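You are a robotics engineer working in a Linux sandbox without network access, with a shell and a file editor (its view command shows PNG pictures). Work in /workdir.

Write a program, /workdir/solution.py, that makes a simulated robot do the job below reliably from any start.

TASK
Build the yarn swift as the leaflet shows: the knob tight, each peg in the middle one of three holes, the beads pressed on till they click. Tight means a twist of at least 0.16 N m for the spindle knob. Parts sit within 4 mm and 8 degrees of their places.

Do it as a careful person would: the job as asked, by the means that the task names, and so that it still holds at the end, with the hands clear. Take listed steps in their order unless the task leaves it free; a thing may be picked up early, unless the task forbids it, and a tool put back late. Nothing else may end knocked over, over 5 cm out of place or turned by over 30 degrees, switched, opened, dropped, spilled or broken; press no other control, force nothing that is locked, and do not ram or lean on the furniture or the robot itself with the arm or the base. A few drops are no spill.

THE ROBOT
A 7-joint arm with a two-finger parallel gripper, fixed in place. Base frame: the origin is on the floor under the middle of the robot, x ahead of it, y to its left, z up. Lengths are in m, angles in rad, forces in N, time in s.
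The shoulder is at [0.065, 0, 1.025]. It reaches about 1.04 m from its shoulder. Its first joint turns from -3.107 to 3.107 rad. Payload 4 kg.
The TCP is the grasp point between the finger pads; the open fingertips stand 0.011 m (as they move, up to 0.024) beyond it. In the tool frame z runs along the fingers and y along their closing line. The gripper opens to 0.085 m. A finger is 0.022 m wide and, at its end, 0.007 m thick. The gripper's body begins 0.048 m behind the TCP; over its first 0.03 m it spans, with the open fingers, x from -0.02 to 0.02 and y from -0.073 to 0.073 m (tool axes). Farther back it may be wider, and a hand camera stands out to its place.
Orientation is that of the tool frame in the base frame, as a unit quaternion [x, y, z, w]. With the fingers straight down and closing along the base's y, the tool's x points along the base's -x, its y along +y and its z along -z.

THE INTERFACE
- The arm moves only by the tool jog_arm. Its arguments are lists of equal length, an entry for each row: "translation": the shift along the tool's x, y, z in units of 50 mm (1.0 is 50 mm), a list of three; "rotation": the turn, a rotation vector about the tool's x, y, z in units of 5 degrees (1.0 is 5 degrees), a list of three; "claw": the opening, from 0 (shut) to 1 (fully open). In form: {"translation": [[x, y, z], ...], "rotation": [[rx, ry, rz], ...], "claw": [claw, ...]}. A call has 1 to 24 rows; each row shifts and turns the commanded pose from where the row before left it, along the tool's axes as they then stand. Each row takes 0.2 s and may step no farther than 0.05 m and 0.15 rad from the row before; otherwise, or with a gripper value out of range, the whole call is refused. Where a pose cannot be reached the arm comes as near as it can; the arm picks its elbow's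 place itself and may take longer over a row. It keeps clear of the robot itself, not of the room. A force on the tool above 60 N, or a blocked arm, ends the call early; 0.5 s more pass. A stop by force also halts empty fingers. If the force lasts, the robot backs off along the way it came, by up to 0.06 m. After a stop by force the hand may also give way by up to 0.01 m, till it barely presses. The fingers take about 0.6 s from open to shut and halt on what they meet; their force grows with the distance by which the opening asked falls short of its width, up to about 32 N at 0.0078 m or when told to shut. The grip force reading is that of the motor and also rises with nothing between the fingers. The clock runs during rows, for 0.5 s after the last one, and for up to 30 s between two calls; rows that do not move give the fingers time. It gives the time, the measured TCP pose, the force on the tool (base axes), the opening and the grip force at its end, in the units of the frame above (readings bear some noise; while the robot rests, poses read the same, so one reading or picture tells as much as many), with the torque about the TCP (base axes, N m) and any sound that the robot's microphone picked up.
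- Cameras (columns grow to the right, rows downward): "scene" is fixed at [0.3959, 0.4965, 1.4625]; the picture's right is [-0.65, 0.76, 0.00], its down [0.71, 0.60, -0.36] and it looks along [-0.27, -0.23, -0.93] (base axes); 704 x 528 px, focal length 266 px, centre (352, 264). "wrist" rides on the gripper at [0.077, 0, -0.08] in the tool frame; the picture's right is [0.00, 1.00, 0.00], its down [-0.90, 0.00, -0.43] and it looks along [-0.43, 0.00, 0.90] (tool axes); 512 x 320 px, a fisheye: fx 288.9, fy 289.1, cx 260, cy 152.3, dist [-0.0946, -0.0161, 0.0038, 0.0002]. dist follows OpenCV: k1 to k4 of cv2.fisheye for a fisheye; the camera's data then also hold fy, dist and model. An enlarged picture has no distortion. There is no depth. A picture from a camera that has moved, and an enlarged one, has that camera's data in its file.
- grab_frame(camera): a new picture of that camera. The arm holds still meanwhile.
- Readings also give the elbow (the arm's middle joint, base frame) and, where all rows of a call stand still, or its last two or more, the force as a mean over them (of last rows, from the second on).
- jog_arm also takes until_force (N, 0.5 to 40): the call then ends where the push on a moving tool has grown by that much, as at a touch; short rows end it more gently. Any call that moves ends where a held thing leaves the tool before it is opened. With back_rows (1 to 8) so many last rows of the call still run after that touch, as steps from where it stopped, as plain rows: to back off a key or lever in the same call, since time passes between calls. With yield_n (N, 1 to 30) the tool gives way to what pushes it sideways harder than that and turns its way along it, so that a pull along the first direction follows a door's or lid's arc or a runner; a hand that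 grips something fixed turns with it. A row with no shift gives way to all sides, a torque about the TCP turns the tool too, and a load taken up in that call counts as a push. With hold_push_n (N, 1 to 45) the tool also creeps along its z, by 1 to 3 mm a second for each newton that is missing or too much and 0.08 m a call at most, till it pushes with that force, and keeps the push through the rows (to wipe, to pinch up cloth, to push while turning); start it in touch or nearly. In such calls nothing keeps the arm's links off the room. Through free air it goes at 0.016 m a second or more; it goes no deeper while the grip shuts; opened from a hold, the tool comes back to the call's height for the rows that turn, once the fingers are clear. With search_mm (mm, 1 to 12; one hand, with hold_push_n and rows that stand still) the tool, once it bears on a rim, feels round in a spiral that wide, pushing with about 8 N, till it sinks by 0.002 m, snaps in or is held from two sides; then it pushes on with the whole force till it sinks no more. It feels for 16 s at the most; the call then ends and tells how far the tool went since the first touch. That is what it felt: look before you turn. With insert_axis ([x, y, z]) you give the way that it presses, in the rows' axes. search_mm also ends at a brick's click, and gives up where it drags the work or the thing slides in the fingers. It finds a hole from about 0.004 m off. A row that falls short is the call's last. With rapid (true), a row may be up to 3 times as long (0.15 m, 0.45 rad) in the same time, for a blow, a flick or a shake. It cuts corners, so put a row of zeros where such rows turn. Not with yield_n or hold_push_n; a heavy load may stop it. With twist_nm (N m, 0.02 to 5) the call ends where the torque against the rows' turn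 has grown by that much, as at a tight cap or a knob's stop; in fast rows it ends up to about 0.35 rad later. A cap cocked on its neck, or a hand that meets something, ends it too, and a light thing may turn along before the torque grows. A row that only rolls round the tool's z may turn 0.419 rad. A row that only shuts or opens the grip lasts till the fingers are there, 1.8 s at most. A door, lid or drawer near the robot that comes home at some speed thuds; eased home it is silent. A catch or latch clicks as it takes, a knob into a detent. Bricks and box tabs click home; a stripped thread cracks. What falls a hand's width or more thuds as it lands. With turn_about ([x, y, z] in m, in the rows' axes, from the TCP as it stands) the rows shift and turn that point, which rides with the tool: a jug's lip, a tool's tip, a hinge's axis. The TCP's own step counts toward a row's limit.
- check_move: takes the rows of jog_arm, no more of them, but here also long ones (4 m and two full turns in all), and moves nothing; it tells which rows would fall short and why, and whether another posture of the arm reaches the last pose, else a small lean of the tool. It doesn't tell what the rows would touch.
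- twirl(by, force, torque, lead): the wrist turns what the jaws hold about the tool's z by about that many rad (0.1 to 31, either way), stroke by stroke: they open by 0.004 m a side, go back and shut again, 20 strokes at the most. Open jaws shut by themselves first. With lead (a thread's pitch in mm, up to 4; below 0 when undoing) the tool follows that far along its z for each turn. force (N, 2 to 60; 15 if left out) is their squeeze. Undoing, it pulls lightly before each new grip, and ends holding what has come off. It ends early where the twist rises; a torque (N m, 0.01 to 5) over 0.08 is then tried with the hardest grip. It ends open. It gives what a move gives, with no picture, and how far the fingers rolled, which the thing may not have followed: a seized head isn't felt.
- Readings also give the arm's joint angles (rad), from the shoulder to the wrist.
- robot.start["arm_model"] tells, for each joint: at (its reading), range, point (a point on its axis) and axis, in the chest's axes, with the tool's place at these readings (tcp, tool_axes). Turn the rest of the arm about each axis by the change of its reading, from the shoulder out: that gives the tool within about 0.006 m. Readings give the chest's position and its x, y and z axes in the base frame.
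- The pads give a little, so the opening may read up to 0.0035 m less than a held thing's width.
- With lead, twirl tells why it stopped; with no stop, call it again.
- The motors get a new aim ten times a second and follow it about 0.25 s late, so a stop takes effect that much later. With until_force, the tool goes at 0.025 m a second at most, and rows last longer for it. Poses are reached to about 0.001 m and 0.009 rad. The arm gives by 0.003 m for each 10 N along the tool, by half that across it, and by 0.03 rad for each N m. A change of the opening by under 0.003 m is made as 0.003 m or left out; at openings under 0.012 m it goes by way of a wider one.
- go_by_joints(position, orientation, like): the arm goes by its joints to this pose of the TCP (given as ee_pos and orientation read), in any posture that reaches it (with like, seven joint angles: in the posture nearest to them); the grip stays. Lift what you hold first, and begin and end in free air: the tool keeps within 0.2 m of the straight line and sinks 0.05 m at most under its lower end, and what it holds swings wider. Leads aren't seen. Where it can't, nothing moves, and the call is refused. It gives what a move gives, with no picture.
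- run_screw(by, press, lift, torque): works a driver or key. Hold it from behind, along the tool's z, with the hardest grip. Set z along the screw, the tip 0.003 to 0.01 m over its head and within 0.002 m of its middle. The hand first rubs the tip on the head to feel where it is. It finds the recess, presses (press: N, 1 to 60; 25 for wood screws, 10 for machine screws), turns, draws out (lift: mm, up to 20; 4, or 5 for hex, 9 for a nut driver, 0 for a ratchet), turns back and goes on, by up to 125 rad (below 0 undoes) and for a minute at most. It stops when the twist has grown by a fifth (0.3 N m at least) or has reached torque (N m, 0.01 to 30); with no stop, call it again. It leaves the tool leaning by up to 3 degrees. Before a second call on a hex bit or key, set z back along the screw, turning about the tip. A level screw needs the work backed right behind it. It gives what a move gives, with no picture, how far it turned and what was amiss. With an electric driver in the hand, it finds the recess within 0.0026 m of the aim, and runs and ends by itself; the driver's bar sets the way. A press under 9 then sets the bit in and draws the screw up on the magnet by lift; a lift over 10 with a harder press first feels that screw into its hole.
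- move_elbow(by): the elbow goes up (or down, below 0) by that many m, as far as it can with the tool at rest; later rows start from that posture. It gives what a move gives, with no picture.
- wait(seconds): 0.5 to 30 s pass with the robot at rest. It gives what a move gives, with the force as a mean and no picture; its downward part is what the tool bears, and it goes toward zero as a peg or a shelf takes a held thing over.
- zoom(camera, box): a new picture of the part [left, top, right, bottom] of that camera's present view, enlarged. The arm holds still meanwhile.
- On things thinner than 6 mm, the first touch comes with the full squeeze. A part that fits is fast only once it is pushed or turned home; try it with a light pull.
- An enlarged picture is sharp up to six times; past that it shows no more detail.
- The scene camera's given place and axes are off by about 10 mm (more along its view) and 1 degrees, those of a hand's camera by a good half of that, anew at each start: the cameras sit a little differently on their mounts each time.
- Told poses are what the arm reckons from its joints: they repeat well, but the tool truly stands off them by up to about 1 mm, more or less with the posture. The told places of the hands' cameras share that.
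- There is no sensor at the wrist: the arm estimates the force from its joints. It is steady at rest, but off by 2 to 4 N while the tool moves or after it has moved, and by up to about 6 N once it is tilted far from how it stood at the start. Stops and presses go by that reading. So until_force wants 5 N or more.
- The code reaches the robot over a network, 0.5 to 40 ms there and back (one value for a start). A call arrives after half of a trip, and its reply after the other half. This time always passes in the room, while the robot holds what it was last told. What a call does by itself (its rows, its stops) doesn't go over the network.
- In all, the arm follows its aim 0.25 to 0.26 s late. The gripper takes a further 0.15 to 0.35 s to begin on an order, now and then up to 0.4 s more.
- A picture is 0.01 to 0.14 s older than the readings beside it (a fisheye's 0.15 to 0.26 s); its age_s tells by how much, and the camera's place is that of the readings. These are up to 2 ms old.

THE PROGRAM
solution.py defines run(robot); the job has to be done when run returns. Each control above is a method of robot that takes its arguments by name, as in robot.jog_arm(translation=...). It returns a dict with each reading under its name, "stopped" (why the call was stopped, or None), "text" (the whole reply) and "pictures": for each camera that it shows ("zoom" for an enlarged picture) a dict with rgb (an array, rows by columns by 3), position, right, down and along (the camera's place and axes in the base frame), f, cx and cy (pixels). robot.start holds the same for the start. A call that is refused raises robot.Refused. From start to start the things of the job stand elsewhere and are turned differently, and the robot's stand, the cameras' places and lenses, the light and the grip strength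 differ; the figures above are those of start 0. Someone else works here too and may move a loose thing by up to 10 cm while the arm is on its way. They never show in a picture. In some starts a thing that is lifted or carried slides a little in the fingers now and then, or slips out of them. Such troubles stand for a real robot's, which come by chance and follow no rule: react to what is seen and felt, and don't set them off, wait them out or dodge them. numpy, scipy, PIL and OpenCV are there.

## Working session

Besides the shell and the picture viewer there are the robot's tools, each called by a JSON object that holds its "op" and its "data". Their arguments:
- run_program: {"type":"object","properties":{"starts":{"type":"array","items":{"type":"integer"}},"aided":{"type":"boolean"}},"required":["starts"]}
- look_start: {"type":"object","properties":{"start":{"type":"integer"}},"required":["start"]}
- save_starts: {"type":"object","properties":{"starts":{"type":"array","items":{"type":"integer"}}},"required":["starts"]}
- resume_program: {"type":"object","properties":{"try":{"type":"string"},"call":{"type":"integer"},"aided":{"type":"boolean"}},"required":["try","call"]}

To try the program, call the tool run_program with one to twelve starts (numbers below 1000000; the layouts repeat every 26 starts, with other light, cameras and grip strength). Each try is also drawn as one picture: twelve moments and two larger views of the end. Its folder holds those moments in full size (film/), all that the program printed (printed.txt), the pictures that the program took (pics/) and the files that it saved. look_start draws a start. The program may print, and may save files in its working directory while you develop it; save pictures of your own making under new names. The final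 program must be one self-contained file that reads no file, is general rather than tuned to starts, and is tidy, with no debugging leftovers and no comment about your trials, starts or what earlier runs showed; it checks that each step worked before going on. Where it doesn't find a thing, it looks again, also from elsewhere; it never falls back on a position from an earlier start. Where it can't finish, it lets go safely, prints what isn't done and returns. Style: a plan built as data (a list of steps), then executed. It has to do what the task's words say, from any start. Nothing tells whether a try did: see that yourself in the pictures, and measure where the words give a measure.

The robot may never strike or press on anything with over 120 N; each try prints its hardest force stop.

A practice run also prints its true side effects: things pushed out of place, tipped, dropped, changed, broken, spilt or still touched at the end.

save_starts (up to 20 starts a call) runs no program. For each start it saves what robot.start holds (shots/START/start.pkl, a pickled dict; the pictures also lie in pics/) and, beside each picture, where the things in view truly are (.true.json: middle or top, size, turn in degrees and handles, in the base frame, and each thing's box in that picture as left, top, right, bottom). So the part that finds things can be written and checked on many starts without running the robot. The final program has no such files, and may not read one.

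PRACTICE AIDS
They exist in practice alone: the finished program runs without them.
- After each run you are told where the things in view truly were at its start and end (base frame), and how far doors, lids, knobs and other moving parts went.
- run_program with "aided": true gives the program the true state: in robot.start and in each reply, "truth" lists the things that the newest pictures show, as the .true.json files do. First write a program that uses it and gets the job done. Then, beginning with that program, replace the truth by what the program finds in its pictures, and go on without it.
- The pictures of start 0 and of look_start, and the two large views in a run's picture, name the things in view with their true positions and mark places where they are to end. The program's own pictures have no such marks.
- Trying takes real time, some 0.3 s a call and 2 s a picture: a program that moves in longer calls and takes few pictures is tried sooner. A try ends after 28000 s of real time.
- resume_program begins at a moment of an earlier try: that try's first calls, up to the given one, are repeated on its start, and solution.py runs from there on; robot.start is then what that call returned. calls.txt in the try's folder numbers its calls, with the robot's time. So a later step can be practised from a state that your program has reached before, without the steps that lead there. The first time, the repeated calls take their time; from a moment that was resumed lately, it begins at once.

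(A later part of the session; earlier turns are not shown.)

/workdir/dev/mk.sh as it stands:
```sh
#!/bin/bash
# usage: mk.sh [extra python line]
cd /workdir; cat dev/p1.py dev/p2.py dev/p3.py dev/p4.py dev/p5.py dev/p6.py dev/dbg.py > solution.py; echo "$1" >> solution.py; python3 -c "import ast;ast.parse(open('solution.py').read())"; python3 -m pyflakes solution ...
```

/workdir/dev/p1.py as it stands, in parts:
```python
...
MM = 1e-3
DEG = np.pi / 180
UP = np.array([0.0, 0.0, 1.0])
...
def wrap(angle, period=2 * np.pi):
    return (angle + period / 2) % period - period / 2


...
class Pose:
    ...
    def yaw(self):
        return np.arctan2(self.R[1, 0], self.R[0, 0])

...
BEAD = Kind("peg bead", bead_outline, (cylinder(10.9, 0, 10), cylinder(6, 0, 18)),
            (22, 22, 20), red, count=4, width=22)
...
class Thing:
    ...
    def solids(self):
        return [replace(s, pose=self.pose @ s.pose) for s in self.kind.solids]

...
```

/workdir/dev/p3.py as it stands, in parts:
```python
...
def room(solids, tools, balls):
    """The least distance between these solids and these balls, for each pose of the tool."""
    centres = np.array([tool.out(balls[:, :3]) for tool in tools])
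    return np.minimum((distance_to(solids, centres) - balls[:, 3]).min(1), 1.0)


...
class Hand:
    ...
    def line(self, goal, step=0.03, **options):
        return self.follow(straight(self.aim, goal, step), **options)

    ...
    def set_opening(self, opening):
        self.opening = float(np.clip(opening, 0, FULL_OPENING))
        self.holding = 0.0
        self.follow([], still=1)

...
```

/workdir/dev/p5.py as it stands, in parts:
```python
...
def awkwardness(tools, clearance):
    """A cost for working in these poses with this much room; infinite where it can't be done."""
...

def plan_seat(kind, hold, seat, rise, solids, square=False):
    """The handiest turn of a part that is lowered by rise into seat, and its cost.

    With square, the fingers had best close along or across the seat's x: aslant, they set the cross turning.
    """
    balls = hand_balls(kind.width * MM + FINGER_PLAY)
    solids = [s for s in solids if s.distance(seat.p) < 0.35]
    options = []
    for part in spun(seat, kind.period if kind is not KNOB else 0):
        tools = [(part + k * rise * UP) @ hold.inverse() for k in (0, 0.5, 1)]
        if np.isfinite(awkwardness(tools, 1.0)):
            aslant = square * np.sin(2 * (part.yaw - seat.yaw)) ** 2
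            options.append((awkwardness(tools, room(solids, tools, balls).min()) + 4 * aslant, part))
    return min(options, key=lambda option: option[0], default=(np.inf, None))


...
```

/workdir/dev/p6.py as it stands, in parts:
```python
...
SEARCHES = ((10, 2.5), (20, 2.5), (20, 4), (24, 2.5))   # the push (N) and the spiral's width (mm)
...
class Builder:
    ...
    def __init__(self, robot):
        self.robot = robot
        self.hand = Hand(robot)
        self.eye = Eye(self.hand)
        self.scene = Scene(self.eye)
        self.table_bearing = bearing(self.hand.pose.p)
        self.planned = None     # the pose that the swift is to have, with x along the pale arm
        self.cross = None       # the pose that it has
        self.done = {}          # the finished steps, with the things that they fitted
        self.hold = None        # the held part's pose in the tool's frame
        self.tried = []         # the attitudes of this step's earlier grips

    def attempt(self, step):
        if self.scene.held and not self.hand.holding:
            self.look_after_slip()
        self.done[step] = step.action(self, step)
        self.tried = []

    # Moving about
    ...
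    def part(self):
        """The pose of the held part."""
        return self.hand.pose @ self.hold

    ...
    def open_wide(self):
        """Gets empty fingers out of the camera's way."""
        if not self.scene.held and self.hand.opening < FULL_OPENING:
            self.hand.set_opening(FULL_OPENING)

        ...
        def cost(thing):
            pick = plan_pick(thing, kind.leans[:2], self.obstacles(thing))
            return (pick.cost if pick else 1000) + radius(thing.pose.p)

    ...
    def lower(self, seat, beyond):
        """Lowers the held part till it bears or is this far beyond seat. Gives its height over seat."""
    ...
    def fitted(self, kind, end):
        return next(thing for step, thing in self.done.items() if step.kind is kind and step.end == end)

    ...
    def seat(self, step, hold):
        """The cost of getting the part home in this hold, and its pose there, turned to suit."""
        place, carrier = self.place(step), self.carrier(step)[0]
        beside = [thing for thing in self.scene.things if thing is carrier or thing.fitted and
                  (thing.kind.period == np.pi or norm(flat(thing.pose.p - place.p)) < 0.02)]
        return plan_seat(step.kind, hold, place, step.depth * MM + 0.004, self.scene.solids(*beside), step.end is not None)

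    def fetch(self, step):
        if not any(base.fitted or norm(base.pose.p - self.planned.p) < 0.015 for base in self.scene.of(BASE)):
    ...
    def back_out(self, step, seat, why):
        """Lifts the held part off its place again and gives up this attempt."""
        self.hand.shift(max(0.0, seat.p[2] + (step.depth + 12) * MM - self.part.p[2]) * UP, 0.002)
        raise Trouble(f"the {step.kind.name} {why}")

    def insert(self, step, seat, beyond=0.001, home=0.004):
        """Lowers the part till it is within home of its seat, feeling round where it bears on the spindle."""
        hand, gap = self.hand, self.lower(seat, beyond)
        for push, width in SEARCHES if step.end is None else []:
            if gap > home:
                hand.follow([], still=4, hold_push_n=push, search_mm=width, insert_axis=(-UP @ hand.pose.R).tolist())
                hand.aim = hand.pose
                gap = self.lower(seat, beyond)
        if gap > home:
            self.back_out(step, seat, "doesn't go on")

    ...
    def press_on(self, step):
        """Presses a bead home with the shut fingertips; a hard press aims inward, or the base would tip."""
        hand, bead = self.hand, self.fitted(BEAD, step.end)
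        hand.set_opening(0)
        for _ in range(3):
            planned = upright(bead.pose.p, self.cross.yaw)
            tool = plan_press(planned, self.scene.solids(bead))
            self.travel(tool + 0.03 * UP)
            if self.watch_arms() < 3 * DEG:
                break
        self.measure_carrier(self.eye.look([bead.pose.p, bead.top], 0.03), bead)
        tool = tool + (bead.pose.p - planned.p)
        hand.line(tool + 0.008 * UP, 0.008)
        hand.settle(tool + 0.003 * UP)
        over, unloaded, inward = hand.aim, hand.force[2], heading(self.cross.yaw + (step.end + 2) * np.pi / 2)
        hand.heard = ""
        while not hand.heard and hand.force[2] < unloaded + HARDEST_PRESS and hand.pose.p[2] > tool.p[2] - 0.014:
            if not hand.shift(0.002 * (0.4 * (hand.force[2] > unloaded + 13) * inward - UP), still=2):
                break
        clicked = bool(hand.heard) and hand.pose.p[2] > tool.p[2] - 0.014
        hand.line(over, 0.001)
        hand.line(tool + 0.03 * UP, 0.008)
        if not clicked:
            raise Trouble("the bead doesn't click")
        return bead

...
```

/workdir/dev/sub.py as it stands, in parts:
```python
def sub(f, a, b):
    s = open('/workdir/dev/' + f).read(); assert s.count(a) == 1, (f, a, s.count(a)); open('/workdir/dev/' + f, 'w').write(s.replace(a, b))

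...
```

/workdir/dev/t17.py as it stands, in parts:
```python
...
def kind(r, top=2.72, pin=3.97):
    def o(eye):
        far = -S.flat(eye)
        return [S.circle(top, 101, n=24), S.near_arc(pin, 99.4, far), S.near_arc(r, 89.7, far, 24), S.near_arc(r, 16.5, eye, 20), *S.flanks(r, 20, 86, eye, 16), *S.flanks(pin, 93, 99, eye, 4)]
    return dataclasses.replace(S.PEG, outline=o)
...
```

```bash
cd /workdir; cat dev/p3.py; cat dev/dbg.py; cat dev/st.sh
```

```text
# ---------------------------------------------------------------- the hand

SHOULDER = np.array([0.06, 0.0, 1.025])
UPPER_ARM, FOREARM, WRIST_TO_TCP = 0.4208, 0.3143, 0.3095
JOINT_SENSES = np.array([1, 1, -1, 1, -1, 1, -1])
JOINT_ENDS = np.array([3.05, 2.2, 3.05, 2.9, 3.05, 2.3, 3.05])
SWIVELS = np.arange(-5, 10) * 0.1       # of the elbow to the right, round the line from shoulder to wrist
WRIST_REACH = (0.29, 0.712)     # from the shoulder, short of the folded and the stretched arm
MAST = np.array([-0.055, 0.16, 0.0])    # the robot's own, which the elbow may meet on a swing to the left
FULL_OPENING = 0.085
PAD_HALF_WIDTH = 0.011


def attitude(yaw, lean):
    """Tool axes with the camera on the side yaw and the fingers leaning out that way."""
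    out = heading(yaw)
    x = np.cos(lean) * out + np.sin(lean) * UP
    z = np.sin(lean) * out - np.cos(lean) * UP
    return np.column_stack([x, np.cross(z, x), z])


def yaw_and_lean(axes):
    return np.arctan2(axes[0, 1], -axes[1, 1]), np.arctan2(axes[2, 0], -axes[2, 2])


def bearing(p):
    return np.arctan2(p[1] - SHOULDER[1], p[0] - SHOULDER[0])


def radius(p):
    return norm(flat(p - SHOULDER))


def wrist(tool):
    return tool.p - WRIST_TO_TCP * tool.R[:, 2]


def stretch(tool):
    return norm(wrist(tool) - SHOULDER)


def overreach(tool):
    """How far the wrist would lie outside its working range."""
    return max(0.0, stretch(tool) - WRIST_REACH[1], WRIST_REACH[0] - stretch(tool))


def twist(tool):
    """About how far the last joint would stand from the middle of its range."""
    return abs(wrap(yaw_and_lean(tool.R)[0] - bearing(tool.p)))


def postures(tool):
    """The joint angles that reach this pose: a row for each swivel and each way to bend the wrist."""
    line, right = (wrist(tool) - SHOULDER) / stretch(tool), heading(bearing(wrist(tool)) - np.pi / 2)
    span = np.clip(stretch(tool), 0.2, UPPER_ARM + FOREARM - MM)
    lift = np.arccos((UPPER_ARM ** 2 + span ** 2 - FOREARM ** 2) / (2 * UPPER_ARM * span))
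    bend = np.arccos((span ** 2 - UPPER_ARM ** 2 - FOREARM ** 2) / (2 * UPPER_ARM * FOREARM))
    out = np.outer(np.cos(SWIVELS), np.cross(right, line)) + np.outer(np.sin(SWIVELS), right)
    along, hinge = np.cos(lift) * line + np.sin(lift) * out, np.cross(out, line)
    upper_arm = Rotation.from_matrix(np.stack([np.cross(hinge, along), hinge, along], -1))
    hand = (upper_arm * Rotation.from_rotvec([0, bend, 0])).inv() * Rotation.from_matrix(tool.R * (-1, -1, 1))
    angles = np.column_stack([upper_arm.as_euler("ZYZ"), np.full(len(SWIVELS), bend), hand.as_euler("ZYZ")])
    other_way = angles * (1, 1, 1, 1, 1, -1, 1) + np.pi * np.array([0, 0, 0, 0, 1, 0, 1])
    return wrap(np.vstack([angles, other_way]) * JOINT_SENSES)


def links(angles):
    """The places of the elbow and the wrist and the tool's axes, for each row of joint angles."""
    angles = angles * JOINT_SENSES
    upper_arm = Rotation.from_euler("ZYZ", angles[:, :3])
    forearm = upper_arm * Rotation.from_euler("Y", angles[:, 3:4])
    elbow = SHOULDER + upper_arm.apply(UPPER_ARM * UP)
    axes = (forearm * Rotation.from_euler("ZYZ", angles[:, 4:])).as_matrix() * (-1, -1, 1)
    return elbow, elbow + forearm.apply(FOREARM * UP), axes


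def strain(angles):
    """A cost for each posture that is near a joint's end, a straight shoulder, a straight or wound wrist, or the mast."""
    elbow, end, _ = links(angles)
    to_the_right = np.cross(elbow - SHOULDER, end - SHOULDER)[:, 2] / radius(end)
    upper_arm, forearm = (norm(flat(np.linspace(elbow, to, 12) - MAST)).min(0) for to in (SHOULDER, end))
    wants = [*((0.5 - JOINT_ENDS + np.abs(angles)).T / 0.15), (0.35 - angles[:, 1]) / 0.12,
             (0.6 - np.abs(angles[:, 5])) / 0.25, (np.abs(angles[:, 4]) - np.where(angles[:, 5] > 0, 2.1, 1.3)) / 0.25,
             (0.16 - upper_arm) / 0.012, (0.12 - forearm) / 0.012]
    return (np.maximum(wants, 0) ** 2).sum(0) + ((to_the_right - 0.07) / 0.18) ** 2


def least_strain(tool):
    return strain(postures(tool)).min()


def fingertip(opening):
    """How far the fingertips stand beyond the TCP; the fingers swing on parallel links."""
    return np.sqrt(0.05715 ** 2 - (0.0366 - (FULL_OPENING - opening) / 2) ** 2) - 0.0331


def finger_balls(opening):
    """Balls (x, y, z, radius) that cover the fingers, in the tool's frame."""
    tip, y = fingertip(opening), opening / 2
    balls = [(x, y + 0.0036, tip - back, 0.0045) for x in (-0.0075, 0, 0.0075) for back in np.arange(4, 40, 6) * MM]
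    for x in (-0.006, 0.006):
        balls += [(x, y + 0.011, tip - 0.026, 0.008), (x, y + 0.014, tip - 0.038, 0.011),
                  (x, y + 0.02, tip - 0.052, 0.013), (x, 0.039 + y / 2, -0.052, 0.015), (x, 0.052, -0.072, 0.016)]
    balls = np.array(balls)
    return np.vstack([balls, balls * (1, -1, 1, 1)])


BODY_BALLS = np.array([(0, y, -0.066, 0.021) for y in (-0.03, -0.01, 0.01, 0.03)]
                      + [(0, 0, -back, 0.046) for back in np.arange(0.115, 0.33, 0.03)]
                      + [(0.08, 0, -0.095, 0.028), (0.055, 0, -0.115, 0.025), (0.06, 0, -0.16, 0.04)])


def hand_balls(opening):
    return np.vstack([finger_balls(opening), BODY_BALLS])


def room(solids, tools, balls):
    """The least distance between these solids and these balls, for each pose of the tool."""
    centres = np.array([tool.out(balls[:, :3]) for tool in tools])
    return np.minimum((distance_to(solids, centres) - balls[:, 3]).min(1), 1.0)


def straight(start, goal, step=0.03):
    shift, rotation = goal.p - start.p, turn_between(start.R, goal.R)
    count = int(np.ceil(max(norm(shift) / step, norm(rotation) / 0.12, 1)))
    return [Pose(start.p + k * shift, start.R @ turn(k * rotation)) for k in np.arange(1, count + 1) / count]


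def swing(start, goal, angles):
    """The poses of a swing round the shoulder that keeps the wrist, now at these joint angles, from winding up."""
    def polar(tool, near):
        yaw, lean = yaw_and_lean(tool.R)
        angle = bearing(tool.p)
        return np.array([radius(tool.p), angle, tool.p[2], near + wrap(yaw - angle - near), lean])

    begin = polar(start, angles[4] + angles[6])
    change = polar(goal, 0.0) - begin
    length = norm(change[:3] * (1, max(begin[0], begin[0] + change[0]), 1))
    count = int(np.ceil(max(length / 0.03, np.hypot(change[1] + change[3], change[4]) / 0.11, 1)))
    return [Pose(at_height(SHOULDER + r * heading(angle), z), attitude(angle + roll, lean))
            for r, angle, z, roll, lean in begin + np.arange(1, count + 1)[:, None] / count * change]


def within_reach(tool, farthest=1.0):
    """The pose, shifted toward or away from the shoulder till the arm reaches it."""
    inward = -heading(bearing(tool.p))
    tool = tool + max(0.0, radius(tool.p) - farthest) * inward
    while stretch(tool) > WRIST_REACH[1] and radius(tool.p) > 0.35:
        tool = tool + 0.005 * inward
    while stretch(tool) < WRIST_REACH[0]:
        tool = tool + -0.005 * inward
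    return tool


class Hand:
    """Moves the tool and keeps its latest readings."""

    def __init__(self, robot):
        self.robot = robot
        self.opening = FULL_OPENING
        self.holding = 0.0      # the width of what the fingers hold
        self.heard = ""
        self.note(robot.start)
        self.aim = self.pose    # the commanded pose, from which the tool gives way under a load

    def note(self, reply):
        self.reply = reply
        self.pose = Pose(np.array(reply["ee_pos"], float), Rotation.from_quat(reply["orientation"]).as_matrix())
        self.angles = np.array(reply["joint angles"], float)
        self.force = np.array(reply["ft_force"], float)
        self.width = reply["width"]
        self.heard += str(reply.get("heard", ""))
        if reply.get("stopped") or any(key.startswith("out of reach") for key in reply):
            self.aim = self.pose
        if self.width < self.holding - 0.007:
            self.holding = 0.0
            raise Trouble("the part slipped out of the fingers")
        return not reply.get("stopped")

    def follow(self, path, still=0, **guard):
        """Runs through these poses, a row each. False if the move was stopped."""
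        path = [self.aim, *(straight(self.aim, path[0], 0.045) if path else []), *path[1:]]
        path += path[-1:] * still
        for first in range(0, len(path) - 1, 24):
            poses = path[first:first + 25]
            rows = [a.inverse() @ b for a, b in zip(poses, poses[1:])]
            self.aim = poses[-1]
            if not self.note(self.robot.jog_arm(
                    translation=[(s.p / 0.05).tolist() for s in rows],
                    rotation=[(turn_between(np.eye(3), s.R) / (5 * DEG)).tolist() for s in rows],
                    claw=[float(self.opening / FULL_OPENING)] * len(rows), **guard)):
                return False
        return True

    def line(self, goal, step=0.03, **options):
        return self.follow(straight(self.aim, goal, step), **options)

    def shift(self, by, step=0.03, **options):
        return self.line(self.aim + by, step, **options)

    def settle(self, goal, point=np.zeros(3), within=0.45 * MM):
        """Brings a point that rides with the tool to where goal puts it, as nearly as the joints allow."""
        for attempt in range(7):
            miss = goal.out(point) - self.pose.out(point)
            askew = norm(turn_between(self.pose.R, goal.R))
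            if norm(flat(miss)) < within + attempt * 0.05 * MM and abs(miss[2]) < 1.5 * MM and askew < 0.013:
                return
            target = self.aim + miss * (0.7 if norm(miss) < 1.5 * MM else 1)
            if askew > 0.01:
                target = self.aim @ self.pose.inverse() @ goal
            if not self.line(target, 0.005, still=2, until_force=14):
                break
        if norm(goal.out(point) - self.pose.out(point)) > 3 * MM:
            raise Trouble("the hand doesn't get to its place")

    def hop(self, tool, angles):
        """Goes by the joints to this pose, in this posture. False if the move was stopped."""
        try:
            reply = self.robot.go_by_joints(position=tool.p.tolist(), like=angles.tolist(),
                                            orientation=Rotation.from_matrix(tool.R).as_quat().tolist())
        except self.robot.Refused:
            return self.line(tool)
        self.aim = tool
        return self.note(reply)

    def set_opening(self, opening):
        self.opening = float(np.clip(opening, 0, FULL_OPENING))
        self.holding = 0.0
        self.follow([], still=1)

    def rest(self, seconds=0.5):
        self.note(self.robot.wait(seconds=seconds))


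class Eye:
    """Takes pictures with the hand camera, whose true mount on the hand is found by calibration."""

    def __init__(self, hand):
        self.hand = hand
        self.lens = hand.robot.start["pictures"]["wrist"]
        told = hand.pose.inverse() @ told_pose(self.lens)
        self.axes = Pose(np.zeros(3), told.R)
        self.mount = self.axes.inverse() @ told

    def camera(self, tool):
        return tool @ self.axes @ self.mount

    def tool_for(self, target, yaw, lean, distance, aside=(0, 0)):
        """The tool's pose that has target at this distance before the camera, off its axis by aside."""
        tool = Pose(np.zeros(3), attitude(yaw, lean))
        return tool + (target - self.camera(tool).out([*aside, distance]))

    def view(self, picture, tool, camera):
        balls = np.vstack([finger_balls(self.hand.width), BODY_BALLS[:4]])
        balls[:, :3] = tool.out(balls[:, :3])
        return View(picture, camera, balls)

    def foresee(self, tool):
        """A view from this pose, good for asking what it would show."""
        return self.view(self.lens, tool, self.camera(tool))

    def taken(self, picture):
        return self.view(picture, self.hand.pose, Pose(self.hand.pose.p, told_pose(picture).R) @ self.mount)

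    def wide(self):
        self.hand.rest()
        return self.taken(self.hand.robot.grab_frame(camera="wrist")["pictures"]["wrist"])

    def look(self, points, margin=0.01):
        """An enlarged picture of these points and what lies within margin of them."""
        self.hand.rest()
        around = (np.reshape(points, (-1, 1, 3)) + margin * heading(np.arange(8) * np.pi / 4)).reshape(-1, 3)
        uv = self.foresee(self.hand.pose).pixels(around)
        size = np.array(self.lens["rgb"].shape[1::-1], float)
        low, high = np.clip(uv.min(0), 0, size), np.clip(uv.max(0), 0, size)
        half = np.clip((high - low).max() / 2, 40, size[1] / 2)
        middle = np.clip((low + high) / 2, half, size - half)
        box = [*(middle - half).tolist(), *(middle + half).tolist()]
        return self.taken(self.hand.robot.zoom(camera="wrist", box=box)["pictures"]["zoom"])

    def calibrate(self, sightings):
        """Fits the mount to (camera, point) pairs: one point of known height, as each view placed it."""
        frames = [camera @ self.mount.inverse() for camera, _ in sightings]
        seen = np.array([camera.into(point) for camera, point in sightings])
        rough = np.median([point for _, point in sightings], 0)

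        def mount(x):
            return self.mount @ Pose(x[:3] * MM, turn(x[3:6] * MM))

        def misses(x):
            point = at_height(rough[:2] + x[6:] * MM, TABLE + DISC.size[2] * MM)
            rays = np.array([(frame @ mount(x)).into(point) for frame in frames])
            return (rays - seen * rays[:, 2:] / seen[:, 2:])[:, :2] / MM

        x = least_squares(lambda x: np.append(misses(x), x[:6] / 50), np.zeros(8), loss="soft_l1", f_scale=0.3).x
        if np.percentile(norm(misses(x)), 75) > 0.8:
            raise Trouble("the views of the calibration don't agree")
        self.mount = mount(x)



# ---- dev only
import pickle as _pk, os as _os
np.set_printoptions(precision=2, suppress=True, linewidth=170)
_LOG = {'n': 0, 'verbose': False}
_m = View.match
def _match(self, kind, pose, reach, others=(), give=(5,5,0,0,0,0), yaws=(0,), axes=np.eye(3)):
    r = _m(self, kind, pose, reach, others, give, yaws, axes)
    if not hasattr(self, 'no'):
        _LOG['n'] += 1; self.no = _LOG['n']; self.calls = []; self.over = self.rgb.copy()
    pl = lambda q: (q.p, q.R)
    self.calls.append(dict(kind=kind.name, pose=pl(pose), reach=reach, others=[(pl(s.pose), s.half, s.round) for s in others], give=give, yaws=yaws, axes=axes, out=pl(r.pose), q=r.quality))
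    if _LOG.get('save', True):
        P, _ = self.outline(kind, r.pose, others)
        for u in (self.pixels(r.pose.out(P)) if len(P) else []):
            cv2.circle(self.over, tuple(np.round(u).astype(int).tolist()), 1, (255, 0, 255) if r.quality > .5 else (255, 255, 0), -1)
        im = self.over.copy(); cv2.putText(im, str(self.no), (4, 20), 0, .7, (0, 255, 0), 2)
        cv2.imwrite('v%03d.jpg' % self.no, im[..., ::-1])
        _pk.dump(dict(picture={k: v for k, v in self.picture.items() if k != 'rgb'}, png=cv2.imencode('.png', self.rgb)[1], camera=pl(self.camera), fingers=self.fingers, calls=self.calls), open('v%03d.pkl' % self.no, 'wb'))
    if not _LOG.get('quiet'):
        print('   v%d %s q%.2f n%d at' % (self.no, kind.name, r.quality, r.count), (r.pose.p - TABLE*UP) / MM, 'd', (r.pose.p - pose.p) / MM, 'rot', Rotation.from_matrix(r.pose.R @ pose.R.T).as_rotvec() / DEG)
    return r
View.match = _match
_n = Hand.note
def _note(self, reply):
    ok = _n(self, reply)
    extra = {k: v for k, v in reply.items() if k not in ('truth','pictures','text','stopped','time_s','ee_pos','orientation','ft_force','moment','width','grip_force','joint angles','elbow','chest position','chest axes','arm_model','mean force','stops so far') and not k.startswith(('joints allow','stopped in','taken','hardest press'))}
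    if _LOG['verbose'] or not ok or extra:
        print('   t%.1f' % reply['time_s'], (self.pose.p - TABLE*UP) / MM, 'F', self.force, 'w%.1f' % (self.width / MM), 'el', (np.array(reply['elbow'])*1000).astype(int), 'q', np.round(reply['joint angles'], 1), (reply['stopped'] or '')[:70], extra or '')
    return ok
Hand.note = _note
def tru(robot, name, r=None):
    return [t for t in (r or robot.start)['truth'] if t['name'] == name]
def report(robot, *names):
    T = robot.grab_frame(camera='scene')['truth']
    for t in T:
        if t['name'] in names: print('   TRUE', t['name'], t['centre'], t['foot_top_z'], 'yaw', t['yaw'], 'tilt', t['tilt'])
_TRUTH = []
_n2 = Hand.note
def _note2(self, reply):
    for t in reply.get('truth', []) or []:
        _TRUTH[:] = [u for u in _TRUTH if not (u['name'] == t['name'] and norm(np.subtract(u['centre'], t['centre'])) < .005)] + [t]
    return _n2(self, reply)
Hand.note = _note2
_co = Builder.attempt
def _carry(self, step):
    print('== %s  t=%.0f' % (step.title, self.hand.reply['time_s']))
    r = _co(self, step)
    if step.action is Builder.calibrate:
        print('   mount', self.eye.mount.p / MM, turn_between(np.eye(3), self.eye.mount.R) / MM)
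    if step.action in (Builder.find_parts, Builder.make_room):
        for t in self.scene.things: print('   THING', t.kind.name, t.pose.p / MM, '%.1f' % (t.pose.yaw / DEG))
        _pk.dump([(t.kind.name, t.pose.p, t.pose.R) for t in self.scene.things], open('things_%s.pkl' % step.action.__name__, 'wb'))
    if step.title == _LOG.get('until'): raise Lost('dev stop')
    return r
Builder.attempt = _carry
_run = run
def run(robot):
    import sys, traceback, io
    class Tee:
        def __init__(s): s.f = open('log.txt', 'w')
        def write(s, x): s.f.write(x); s.f.flush()
        def flush(s): pass
    out, sys.stdout = sys.stdout, Tee()
    try: _run(robot)
    except Exception: traceback.print_exc(file=sys.stdout)
    sys.stdout = out
    L = open('log.txt').read().splitlines()
    print('\n'.join([l[:150] for l in L if not l.startswith(('  ', '==', 'Not done'))][-8:]))
_lg = Builder.let_go
def _let_go(self, pose, clear_of):
    k = self.scene.held.kind
    T = [t for t in self.hand.reply.get('truth', []) or _LAST if t['name'] == k.name]
    if T and k in (PEG, DISC, BEAD):
        t = min(T, key=lambda t: norm(np.subtract(t['centre'], self.part.p)))
        print('   DROP', k.name, 'true z', t['centre'][2], 'tilt', t['tilt'], 'est %.1f' % ((self.part.p[2] - pose.p[2]) / MM), [u['tilt'] for u in (self.hand.reply.get('truth', []) or _LAST) if 'arm' in u['name']])
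    return _lg(self, pose, clear_of)
Builder.let_go = _let_go
_LAST = []
_tk = Eye.wide
def _wide(self):
    self.hand.rest()
    r = self.hand.robot.grab_frame(camera="wrist")
    _LAST[:] = r.get('truth', []) or []
    return self.taken(r["pictures"]["wrist"])
Eye.wide = _wide
#!/bin/bash
# usage: st.sh RUN  -> short story of each start
cd /workdir; for d in runs/$1_start*; do echo "#### $d: $(grep '^==' $d/log.txt | tail -1)"; grep -v '^  \|^==\|^Not done' $d/log.txt | cut -c1-130 | uniq -c | head -${2:-12}; grep -c "out of reach\|blocked\|leant" $d/log.txt | sed 's/^/   reach-or-block lines: /'; done
```

```bash
cd /workdir; cat dev/p2.py dev/p4.py
```

```text
# ---------------------------------------------------------------- pictures

def sample(image, pixels):
    pixels = np.asarray(pixels, np.float32)
    return cv2.remap(image, pixels[..., 0], pixels[..., 1], cv2.INTER_LINEAR, borderMode=cv2.BORDER_CONSTANT)


def told_pose(picture):
    axes = np.column_stack([picture["right"], picture["down"], picture["along"]])
    return Pose(np.array(picture["position"], float), Rotation.from_matrix(axes).as_matrix())


def project(lens, points):
    """Pixels of points that are given in the camera's frame."""
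    x, y, z = np.moveaxis(points, -1, 0)
    if lens.get("model") == "fisheye":
        r = np.hypot(x, y) + 1e-12
        t = np.minimum(np.arctan2(r, z), 1.4)
        scale = t * np.polyval([*lens["dist"][::-1], 1], t * t) / r
    else:
        scale = 1 / np.maximum(z, 1e-4)
    return np.stack([lens["cx"] + lens["f"] * scale * x, lens["cy"] + lens.get("fy", lens["f"]) * scale * y], -1)


@dataclass(frozen=True)
class Match:
    pose: Pose
    quality: float      # the share of the visible outline that lies on an edge of the picture
    count: int          # the visible points of the outline


class View:
    """A picture, with the means to lay a part's outline on its edges."""

    def __init__(self, picture, camera, fingers=np.zeros((0, 4))):
        self.picture, self.camera, self.fingers = picture, camera, fingers
        self.rgb = np.ascontiguousarray(picture["rgb"])
        self.slopes = {}

    def pixels(self, points):
        return project(self.picture, self.camera.into(points))

    def unhidden(self):
        """A mask of the pixels that show the room and not the fingers or the lens's dark corners."""
        mask = cv2.erode((self.rgb.max(-1) > 0).astype(np.uint8), np.ones((5, 5), np.uint8))
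        centres = self.fingers[:, :3]
        sizes = 1.25 * self.picture["f"] * self.fingers[:, 3] / norm(centres - self.camera.p) + 3
        for centre, size in zip(np.round(self.pixels(centres)).astype(int).tolist(), sizes):
            cv2.circle(mask, centre, int(size), 0, -1)
        return mask

    def slope(self, blur):
        """The picture's gradients along columns and rows, and the size of their noise."""
        if blur not in self.slopes:
            image = cv2.GaussianBlur(16 * np.sqrt(self.rgb.astype(np.float32)), (0, 0), blur)
            gx, gy = (cv2.Sobel(image, -1, *d) * blur / 8 for d in ((1, 0), (0, 1)))
            self.slopes[blur] = gx, gy, float(np.median(norm(gx[::4, ::4])))
        return self.slopes[blur]

    def shows(self, points, own=(), others=()):
        """Which points are in the picture and not behind the fingers or these solids."""
        uv = self.pixels(points)
        seen = np.all((uv > 3) & (uv < np.array(self.rgb.shape[1::-1]) - 4), -1)
        rays = self.camera.p - points
        length = norm(rays)
        rays = rays / length[:, None]
        to_ball = self.fingers[:, :3] - points[:, None]
        along = np.clip(np.einsum("nkj,nj->nk", to_ball, rays), 0, length[:, None])
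        seen &= np.all(norm(to_ball - along[..., None] * rays[:, None]) > self.fingers[:, 3], 1)
        middle = points.mean(0) if len(points) else self.camera.p
        others = [s for s in others if s.distance(middle) < 0.3]
        steps = np.minimum(np.arange(0, 0.16, 0.003), length[seen, None])
        path = points[seen, None] + steps[..., None] * rays[seen, None]
        seen[seen] = (distance_to(own, path).min(1) > -0.6 * MM) & (distance_to(others, path).min(1) > 1.5 * MM)
        return seen

    def outline(self, kind, pose, others=()):
        """The visible points of a part's outline and their tangents, in the part's frame."""
        edges = kind.outline(pose.into(self.camera.p) / MM)
        points, tangents = np.vstack([e[0] for e in edges]) * MM, np.vstack([e[1] for e in edges])
        seen = self.shows(pose.out(points), Thing(kind, pose).solids(), others)
        return points[seen], tangents[seen]

    def normals(self, pose, points, tangents):
        uv = self.pixels(pose.out(points))
        along = self.pixels(pose.out(points + 1e-4 * tangents)) - uv
        return uv, along[:, ::-1] * (1, -1) / (norm(along)[:, None] + 1e-12)

    def crossing(self, pixels, normals, blur):
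        """The gradient's size across and along an edge with these normals."""
        gx, gy, _ = self.slope(blur)
        a, b = sample(gx, pixels), sample(gy, pixels)
        nx, ny = normals[..., :1], normals[..., 1:]
        return norm(a * nx + b * ny), norm(a * ny - b * nx)

    def slide(self, pose, points, tangents, reach):
        """The level shift, up to reach, that lays the outline best on edges, and its score."""
        uv, normals = self.normals(pose, points, tangents)
        middle = pose.out(points).mean(0)
        per_metre = (self.pixels(middle + MM * np.eye(3)[:2]) - self.pixels(middle)) / MM
        pixel = 1 / norm(per_metre).max()
        blur = float(np.clip(round(reach / pixel / 20), 1.5, 5))
        steps = np.arange(-int(reach / pixel / blur), int(reach / pixel / blur) + 1) * pixel * blur
        shifts = np.stack(np.meshgrid(steps, steps), -1).reshape(-1, 2)
        shifts = shifts[norm(shifts) <= reach]
        scores = []
        for some in np.array_split(shifts, len(shifts) // 2000 + 1):
            across, along = self.crossing(uv + (some @ per_metre)[:, None], normals[None], blur)
            scores.append(np.tanh((across - along) / 10).mean(1))
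        scores = np.concatenate(scores)
        return np.append(shifts[scores.argmax()], 0), scores.max()

    def edges_near(self, uv, normals, width):
        """For each outline pixel, the nearest clear edge within width, and whether there is one."""
        offsets = np.arange(-width - 0.5, width + 0.6, 0.5)
        across, along = self.crossing(uv[:, None] + offsets[:, None] * normals[:, None], normals[:, None], 1.0)
        inner = across[:, 1:-1]
        peaks = (inner >= across[:, :-2]) & (inner > across[:, 2:]) & (inner > 1.5 * along[:, 1:-1])
        peaks &= inner > max(1.5, 3.5 * self.slope(1.0)[2])
        best = (peaks * np.sqrt(inner) * np.exp(-(offsets[1:-1] / width) ** 2)).argmax(1)
        rows = np.arange(len(uv))
        a, b, c = (across[rows, best + k] for k in range(3))
        found = peaks[rows, best]
        offset = offsets[best + 1] + found * 0.25 * (a - c) / np.minimum(a - 2 * b + c, -1e-6)
        return uv + offset[:, None] * normals, found

    def match(self, kind, pose, reach, others=(), give=(5, 5, 0, 0, 0, 0), yaws=(0,), axes=np.eye(3)):
        """Fits a part near pose. give: how far it may shift (mm) and turn (degrees) along these axes."""
        best = (-np.inf, pose)
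        for yaw in yaws:
            start = Pose(pose.p, pose.R @ turn(yaw * UP))
            points, tangents = self.outline(kind, start, others)
            if len(points) >= 16:
                shift, score = self.slide(start, points, tangents, reach)
                best = max(best, (score, start + shift), key=lambda b: b[0])
        start = best[1]
        points, tangents = self.outline(kind, start, others)
        if len(points) < 16:
            return Match(pose, 0.0, 0)
        spread = np.array(give) * np.repeat([MM, DEG], 3)
        free = np.diag(spread)[spread > 0]
        pivot = start.out(points).mean(0)

        def moved(x):
            change = x @ free
            rotation = turn(axes @ change[3:])
            return Pose(pivot + rotation @ (start.p - pivot) + axes @ change[:3], rotation @ start.R)

        x = np.zeros(len(free))
        for width in (5, 3.5, 2.5, 2):
            uv, normals = self.normals(moved(x), points, tangents)
            edges, found = self.edges_near(uv, normals, width)

            def misses(x):
                return ((self.pixels(moved(x).out(points[found])) - edges[found]) * normals[found]).sum(1)

            x = least_squares(lambda x: np.append(misses(x), 0.5 * x), x, loss="soft_l1" if width > 4 else "cauchy",
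                              f_scale=0.7, xtol=1e-4, ftol=1e-4).x
        return Match(moved(x), float((np.abs(misses(x)) < 1.2).sum() / len(points)), len(points))


# ---------------------------------------------------------------- the table

CELL = 0.002
GRID = np.stack(np.meshgrid(np.arange(-0.95, 1.1, CELL), np.arange(-1.0, 1.0, CELL), [TABLE + 0.006]), -1)[:, :, 0]


def grown(mask, by):
    size = 2 * int(round(by / CELL)) + 1
    return cv2.dilate(mask.astype(np.uint8), cv2.getStructuringElement(cv2.MORPH_ELLIPSE, (size, size))) > 0


def shrunk(mask, by):
    return ~grown(~mask, by)


def patches(mask, least):
    """The connected parts of a mask that cover at least this area."""
    count, labels, stats, _ = cv2.connectedComponentsWithStats(mask.astype(np.uint8), connectivity=4)
    return [labels == k for k in range(1, count) if stats[k, cv2.CC_STAT_AREA] * CELL ** 2 >= least]


@dataclass(frozen=True)
class Blob:
    pose: Pose          # its middle, with x along its length
    length: float
    breadth: float
    colour: np.ndarray


class Map:
    """A picture laid out on the plane of the table."""

    def __init__(self, view, reach=0.42):
        self.view = view
        column, row = np.round((view.camera.p - GRID[0, 0])[:2] / CELL).astype(int)
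        cells = int(reach / CELL)
        self.window = np.s_[max(row - cells, 0):row + cells, max(column - cells, 0):column + cells]
        self.points = GRID[self.window]
        pixels = view.pixels(self.points)
        rgb = cv2.blur(sample(view.rgb, pixels).astype(np.float32), (2, 2)) + 4
        self.seen = (sample(view.unhidden(), pixels) > 0) & (view.camera.into(self.points)[..., 2] > 0)
        blueness = np.log(rgb[..., 2] / rgb[..., :2].max(-1))
        bluish = self.seen & (blueness > 0.04)
        if not bluish.any():
            raise Trouble("the table isn't in view")
        self.bare = self.seen & (blueness > 0.3 * np.median(blueness[bluish]))
        self.colours = rgb / np.median(rgb[bluish].mean(-1))

    def beneath(self, point):
        """Whether the camera looks down steeply enough on this point."""
        return norm(flat(point - self.view.camera.p)) < 0.9 * (self.view.camera.p[2] - TABLE)

    def cover(self, solids):
        """The cells that these solids hide."""
        eye = self.view.camera.p
        mask = np.zeros(self.seen.shape, np.uint8)
        for solid in solids:
            rays = solid.surface() - eye
            cast = eye + rays * (self.points[0, 0, 2] - eye[2]) / np.minimum(rays[:, 2:], -0.02)
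            cells = np.round((cast - self.points[0, 0])[:, :2] / CELL).astype(np.int32)
            cv2.fillConvexPoly(mask, cv2.convexHull(cells), 1)
        return mask > 0

    def blobs(self, solids):
        """What lies on the table beneath the camera, besides these solids."""
        known = grown(self.cover(solids), 0.004)
        strange = grown(shrunk(self.seen & ~self.bare & ~known, CELL), CELL)
        for patch in patches(strange, 1.2e-4):
            rim = grown(patch, 0.006) & ~grown(patch, CELL) & self.seen & ~known
            if patch.sum() * CELL ** 2 < 0.035 and rim.any() and self.bare[rim].mean() > 0.6:
                middle, sides, angle = cv2.minAreaRect(self.points[patch][:, :2].astype(np.float32))
                yaw = angle * DEG + (sides[1] > sides[0]) * np.pi / 2
                if self.beneath(at_height(middle, TABLE)):
                    yield Blob(upright(at_height(middle, TABLE), yaw), max(sides) + CELL, min(sides) + CELL,
                               np.median(self.colours[patch], 0))

    def paper_edge(self):
        """Points where a large bright sheet borders on the bare table."""
        bright = self.seen & ~self.bare & (self.colours[..., 1] > 1.15)
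        sheets = [grown(patch, 0.004) & self.bare for patch in patches(grown(bright, CELL), 0.022)]
        return self.points[np.any([np.zeros_like(bright), *sheets], 0)]


def leaflet_solids(edge):
    """The leaning leaflet, from points on its border, most of which lie along its foot."""
    if len(edge) < 100:
        return []

    def best_line(yaw):
        depth = edge @ heading(yaw)
        counts, bounds = np.histogram(depth, np.arange(depth.min(), depth.max() + 0.016, 0.008))
        return counts.max(), yaw, bounds[counts.argmax()] + 0.004

    _, yaw, depth = max(best_line(yaw) for yaw in bearing(edge.mean(0)) + np.arange(-50, 50, 0.5) * DEG)
    foot = upright(at_height(depth * heading(yaw), TABLE), yaw)
    along = foot.into(edge)
    ends = np.percentile(along[np.abs(along[:, 0]) < 0.006, 1], [1, 99])
    board = Pose(np.array([0, ends.mean(), 0]), turn([0, -60 * DEG, 0])) @ Pose(np.array([0.15, 0, -0.06]))
    return [Solid(foot @ board, np.array([0.16, max(np.ptp(ends) / 2, 0.44 - np.ptp(ends) / 2) + 0.01, 0.06]))]


def guesses(kind, blob):
    """The poses in which a part of this kind could make this blob, or a blob of which this is a part."""
    length, breadth, height = np.array(kind.size) * MM
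    along = blob.pose.R[:, 0]
    if not kind.colour(blob.colour):
        return []
    if kind is PEG:
        if not (0.06 < blob.length < 0.125 and blob.breadth < 0.024):
            return []
        return [lying(kind, blob.pose.p + way * (blob.length / 2 - height), way) for way in (along, -along)]
    if length > 2 * breadth:
        if not (0.15 < blob.length < 1.1 * length and 0.8 < blob.breadth / breadth < 1.9):
            return []
        return [blob.pose + way * (blob.length - length) / 2 for way in (along, -along)]
    if not (0.75 < blob.length / length < 1.2 + 0.8 * height / length and blob.breadth > 0.4 * breadth):
        return []
    turns = np.linspace(0, kind.period, int(kind.period / (11 * DEG)), endpoint=False) if kind.period else [0]
    return [upright(blob.pose.p, blob.pose.yaw + by) for by in turns]


def lying(kind, foot, way):
    """The pose of a round part on its side, with its x axis down and its top toward way."""
    return Pose(at_height(foot, TABLE + kind.size[1] / 2 * MM), np.column_stack([-UP, np.cross(way, -UP), way]))


def sight(view, kind, pose, reach, others=()):
    """Fits a part that rests in this pose but for a level shift and a turn about the vertical."""
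    turns = kind.period > 0 or pose.tilt > 0.5
    match = view.match(kind, pose, reach, others, give=(5, 5, 3, 0, 0, 8 * turns))
    ray = match.pose.out(kind.size[2] * MM * UP) - view.camera.p
    return replace(match, pose=match.pose + ray * (pose.p[2] - match.pose.p[2]) / ray[2])


class Scene:
    """What is known to stand on the table."""

    def __init__(self, eye):
        self.eye = eye
        self.things = []
        self.held = None
        self.leaflet = []
        self.paper_edge = np.zeros((0, 3))
        self.table = np.zeros(GRID.shape[:2], bool)

    def of(self, kind):
        return [thing for thing in self.things if thing.kind is kind]

    def loose(self, *kinds):
        return [t for t in self.things if t.kind in (kinds or KINDS) and not t.fitted and t is not self.held]

    def missing(self):
        return [kind for kind in KINDS if len(self.of(kind)) < kind.count]

    def forget(self, thing):
        self.things = [other for other in self.things if other is not thing]

    def solids(self, *but):
        return self.leaflet + [s for thing in self.things if thing not in (self.held, *but) for s in thing.solids()]

    def notice(self, charting=False):
        """Looks round: forgets the loose things that are gone from their places and finds the new ones."""
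        chart = Map(self.eye.wide())
        if charting:
            self.table[chart.window] |= chart.bare
            self.paper_edge = np.vstack([self.paper_edge, chart.paper_edge()])
            self.leaflet = leaflet_solids(self.paper_edge)
        for thing in self.loose():
            place = shrunk(chart.cover(thing.solids()), 0.004)
            open_to_view = place & chart.seen & ~grown(chart.cover(self.solids(thing)), 0.004)
            if open_to_view.sum() > max(12, 0.3 * place.sum()) and chart.bare[open_to_view].mean() > 0.45:
                self.forget(thing)
        for blob in chart.blobs(self.solids()):
            self.identify(blob, [kind for kind in KINDS if kind is not PEG])
        for rack in self.of(RACK):
            if PEG in self.missing() and chart.beneath(rack.pose.p):
                self.count_pegs(rack)
            for blob in chart.blobs(self.solids()) if PEG in self.missing() else []:
                self.identify(blob, [PEG])

    def identify(self, blob, kinds):
        open_kinds = [kind for kind in kinds if sum(thing.fitted for thing in self.of(kind)) < kind.count]
        trials = [(kind, pose) for kind in open_kinds for pose in guesses(kind, blob)]
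        if trials:
            ends = blob.pose.out([(way * (blob.length - blob.breadth) / 2, 0, 0.01) for way in (-1, 1)])
            view = self.eye.look(ends, blob.breadth / 2 + 0.025)
            self.add(*max(((kind, sight(view, kind, pose, 0.016, self.solids())) for kind, pose in trials),
                          key=lambda trial: trial[1].quality))

    def count_pegs(self, rack):
        view = self.eye.look([rack.pose.p, rack.pose.p + 0.106 * UP], 0.05)
        for hole in rack.pose.out(RACK_HOLES):
            if all(norm(flat(peg.pose.p - hole)) > 0.02 for peg in self.of(PEG)):
                self.add(PEG, sight(view, PEG, Pose(hole), 0.004, self.solids()))

    def add(self, kind, match):
        if match.quality >= 0.5 and match.count >= 25:
            for earlier in self.loose(kind):
                if kind.count == 1 or norm(earlier.pose.p - match.pose.p) < kind.size[1] * MM:
                    self.forget(earlier)
            self.things.append(Thing(kind, match.pose))
```

```bash
cd /workdir; cat dev/sub.py; mkdir -p dev/bak/c5; cp dev/p[1-6].py dev/bak/c5/
cat > /tmp/ed1.py <<'EOF'
import sys; sys.path.insert(0,'/workdir/dev')
from sub import *
f='/workdir/dev/p6.py'
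sub(f,'''        hand, bead = self.hand, self.fitted(BEAD, step.end)
        hand.set_opening(0)
        for _ in range(3):''','''        hand, bead = self.hand, self.fitted(BEAD, step.end)
        self.open_wide()
        for _ in range(3):''')
sub(f,'''        tool = tool + (bead.pose.p - planned.p)
        hand.line(tool + 0.008 * UP, 0.008)''','''        tool = tool + (bead.pose.p - planned.p)
        hand.set_opening(0)
        hand.line(tool + 0.008 * UP, 0.008)''')
sub(f,'''        self.tried = []         # the attitudes of this step's earlier grips
''','''        self.tried = []         # the attitudes of this step's earlier grips
        self.jammed = []        # the yaws at which this step's part didn't go on
''')
sub(f,'''        self.done[step] = step.action(self, step)
        self.tried = []
''','''        self.done[step] = step.action(self, step)
        self.tried, self.jammed = [], []
''')
sub(f,'''        return plan_seat(step.kind, hold, place, step.depth * MM + 0.004, self.scene.solids(*beside), step.end is not None)
''','''        return plan_seat(step.kind, hold, place, step.depth * MM + 0.004, self.scene.solids(*beside),
                         square=step.end is not None, shun=self.jammed)
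''')
sub(f,'''        """Lowers the part till it is within home of its seat, feeling round where it bears on the spindle."""
        hand, gap = self.hand, self.lower(seat, beyond)
        for push, width in SEARCHES if step.end is None else []:
''','''        """Lowers the part till it is within home of its seat.

        One that bears on the spindle is felt round for its way, unless it is a ring that may yet go on at another yaw.
        """
        hand, gap = self.hand, self.lower(seat, beyond)
        for push, width in SEARCHES if step.end is None and (step.kind.period or len(self.jammed) > 2) else []:
''')
sub(f,'''        if gap > home:
            self.back_out(step, seat, "doesn't go on")
''','''        if gap > home:
            self.jammed.append(seat.yaw)
            self.back_out(step, seat, "doesn't go on")
''')
f='/workdir/dev/p5.py'
sub(f,'''def plan_seat(kind, hold, seat, rise, solids, square=False):
    """The handiest turn of a part that is lowered by rise into seat, and its cost.
''','''def plan_seat(kind, hold, seat, rise, solids, square=False, shun=()):
    """The handiest turn of a part that is lowered by rise into seat, and its cost; yaws to shun cost more.
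''')
sub(f,'''            aslant = square * np.sin(2 * (part.yaw - seat.yaw)) ** 2
            options.append((awkwardness(tools, room(solids, tools, balls).min()) + 4 * aslant, part))
''','''            aslant = square * np.sin(2 * (part.yaw - seat.yaw)) ** 2
            shunned = sum(abs(wrap(part.yaw - yaw)) < 7 * DEG for yaw in shun)
            options.append((awkwardness(tools, room(solids, tools, balls).min()) + 4 * aslant + 3 * shunned, part))
''')
EOF
python3 /tmp/ed1.py; dev/mk.sh "_LOG['verbose']=True"
```

```text
def sub(f, a, b):
    s = open('/workdir/dev/' + f).read(); assert s.count(a) == 1, (f, a, s.count(a)); open('/workdir/dev/' + f, 'w').write(s.replace(a, b))

def between(f, a, b, new):
    s = open('/workdir/dev/'+f).read(); assert s.count(a) == 1, (f, a, s.count(a)); i = s.index(a); j = s.index(b, i); open('/workdir/dev/'+f,'w').write(s[:i] + new + s[j:])
Traceback (most recent call last):
  File "/tmp/ed1.py", line 4, in <module>
    sub(f,'''        hand, bead = self.hand, self.fitted(BEAD, step.end)
    ~~~^^^^^^^^^^^^^^^^^^^^^^^^^^^^^^^^^^^^^^^^^^^^^^^^^^^^^^^^^^^^^^^^^
            hand.set_opening(0)
            ^^^^^^^^^^^^^^^^^^^
            for _ in range(3):''','''        hand, bead = self.hand, self.fitted(BEAD, step.end)
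            ^^^^^^^^^^^^^^^^^^^^^^^^^^^^^^^^^^^^^^^^^^^^^^^^^^^^^^^^^^^^^^^^^^^^^^^^^^^^^^^^^^^^
            self.open_wide()
            ^^^^^^^^^^^^^^^^
            for _ in range(3):''')
            ^^^^^^^^^^^^^^^^^^^^^^
  File "/workdir/dev/sub.py", line 2, in sub
    s = open('/workdir/dev/' + f).read(); assert s.count(a) == 1, (f, a, s.count(a)); open('/workdir/dev/' + f, 'w').write(s.replace(a, b))
        ~~~~^^^^^^^^^^^^^^^^^^^^^
FileNotFoundError: [Errno 2] No such file or directory: '/workdir/dev//workdir/dev/p6.py'
```

```bash
cd /workdir; sed -i "s#'/workdir/dev/p\([56]\).py'#'p\1.py'#" /tmp/ed1.py; python3 /tmp/ed1.py; dev/mk.sh "_LOG['verbose']=True"; diff dev/p6.py dev/bak/c5/p6.py | head -50; nproc; du -sh runs; df -h . | tail -1
```

```text
35d34
<         self.jammed = []        # the yaws at which this step's part didn't go on
41c40
<         self.tried, self.jammed = [], []
---
>         self.tried = []
407,408c406
<         return plan_seat(step.kind, hold, place, step.depth * MM + 0.004, self.scene.solids(*beside),
<                          square=step.end is not None, shun=self.jammed)
---
>         return plan_seat(step.kind, hold, place, step.depth * MM + 0.004, self.scene.solids(*beside), step.end is not None)
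507,510c505
<         """Lowers the part till it is within home of its seat.
< 
<         One that bears on the spindle is felt round for its way, unless it is a ring that may yet go on at another yaw.
<         """
---
>         """Lowers the part till it is within home of its seat, feeling round where it bears on the spindle."""
512c507
<         for push, width in SEARCHES if step.end is None and (step.kind.period or len(self.jammed) > 2) else []:
---
>         for push, width in SEARCHES if step.end is None else []:
518d512
<             self.jammed.append(seat.yaw)
535c529
<         self.open_wide()
---
>         hand.set_opening(0)
544d537
<         hand.set_opening(0)
2
3.4G	runs
/dev/vda        252G  4.8G   77G   6% /
```

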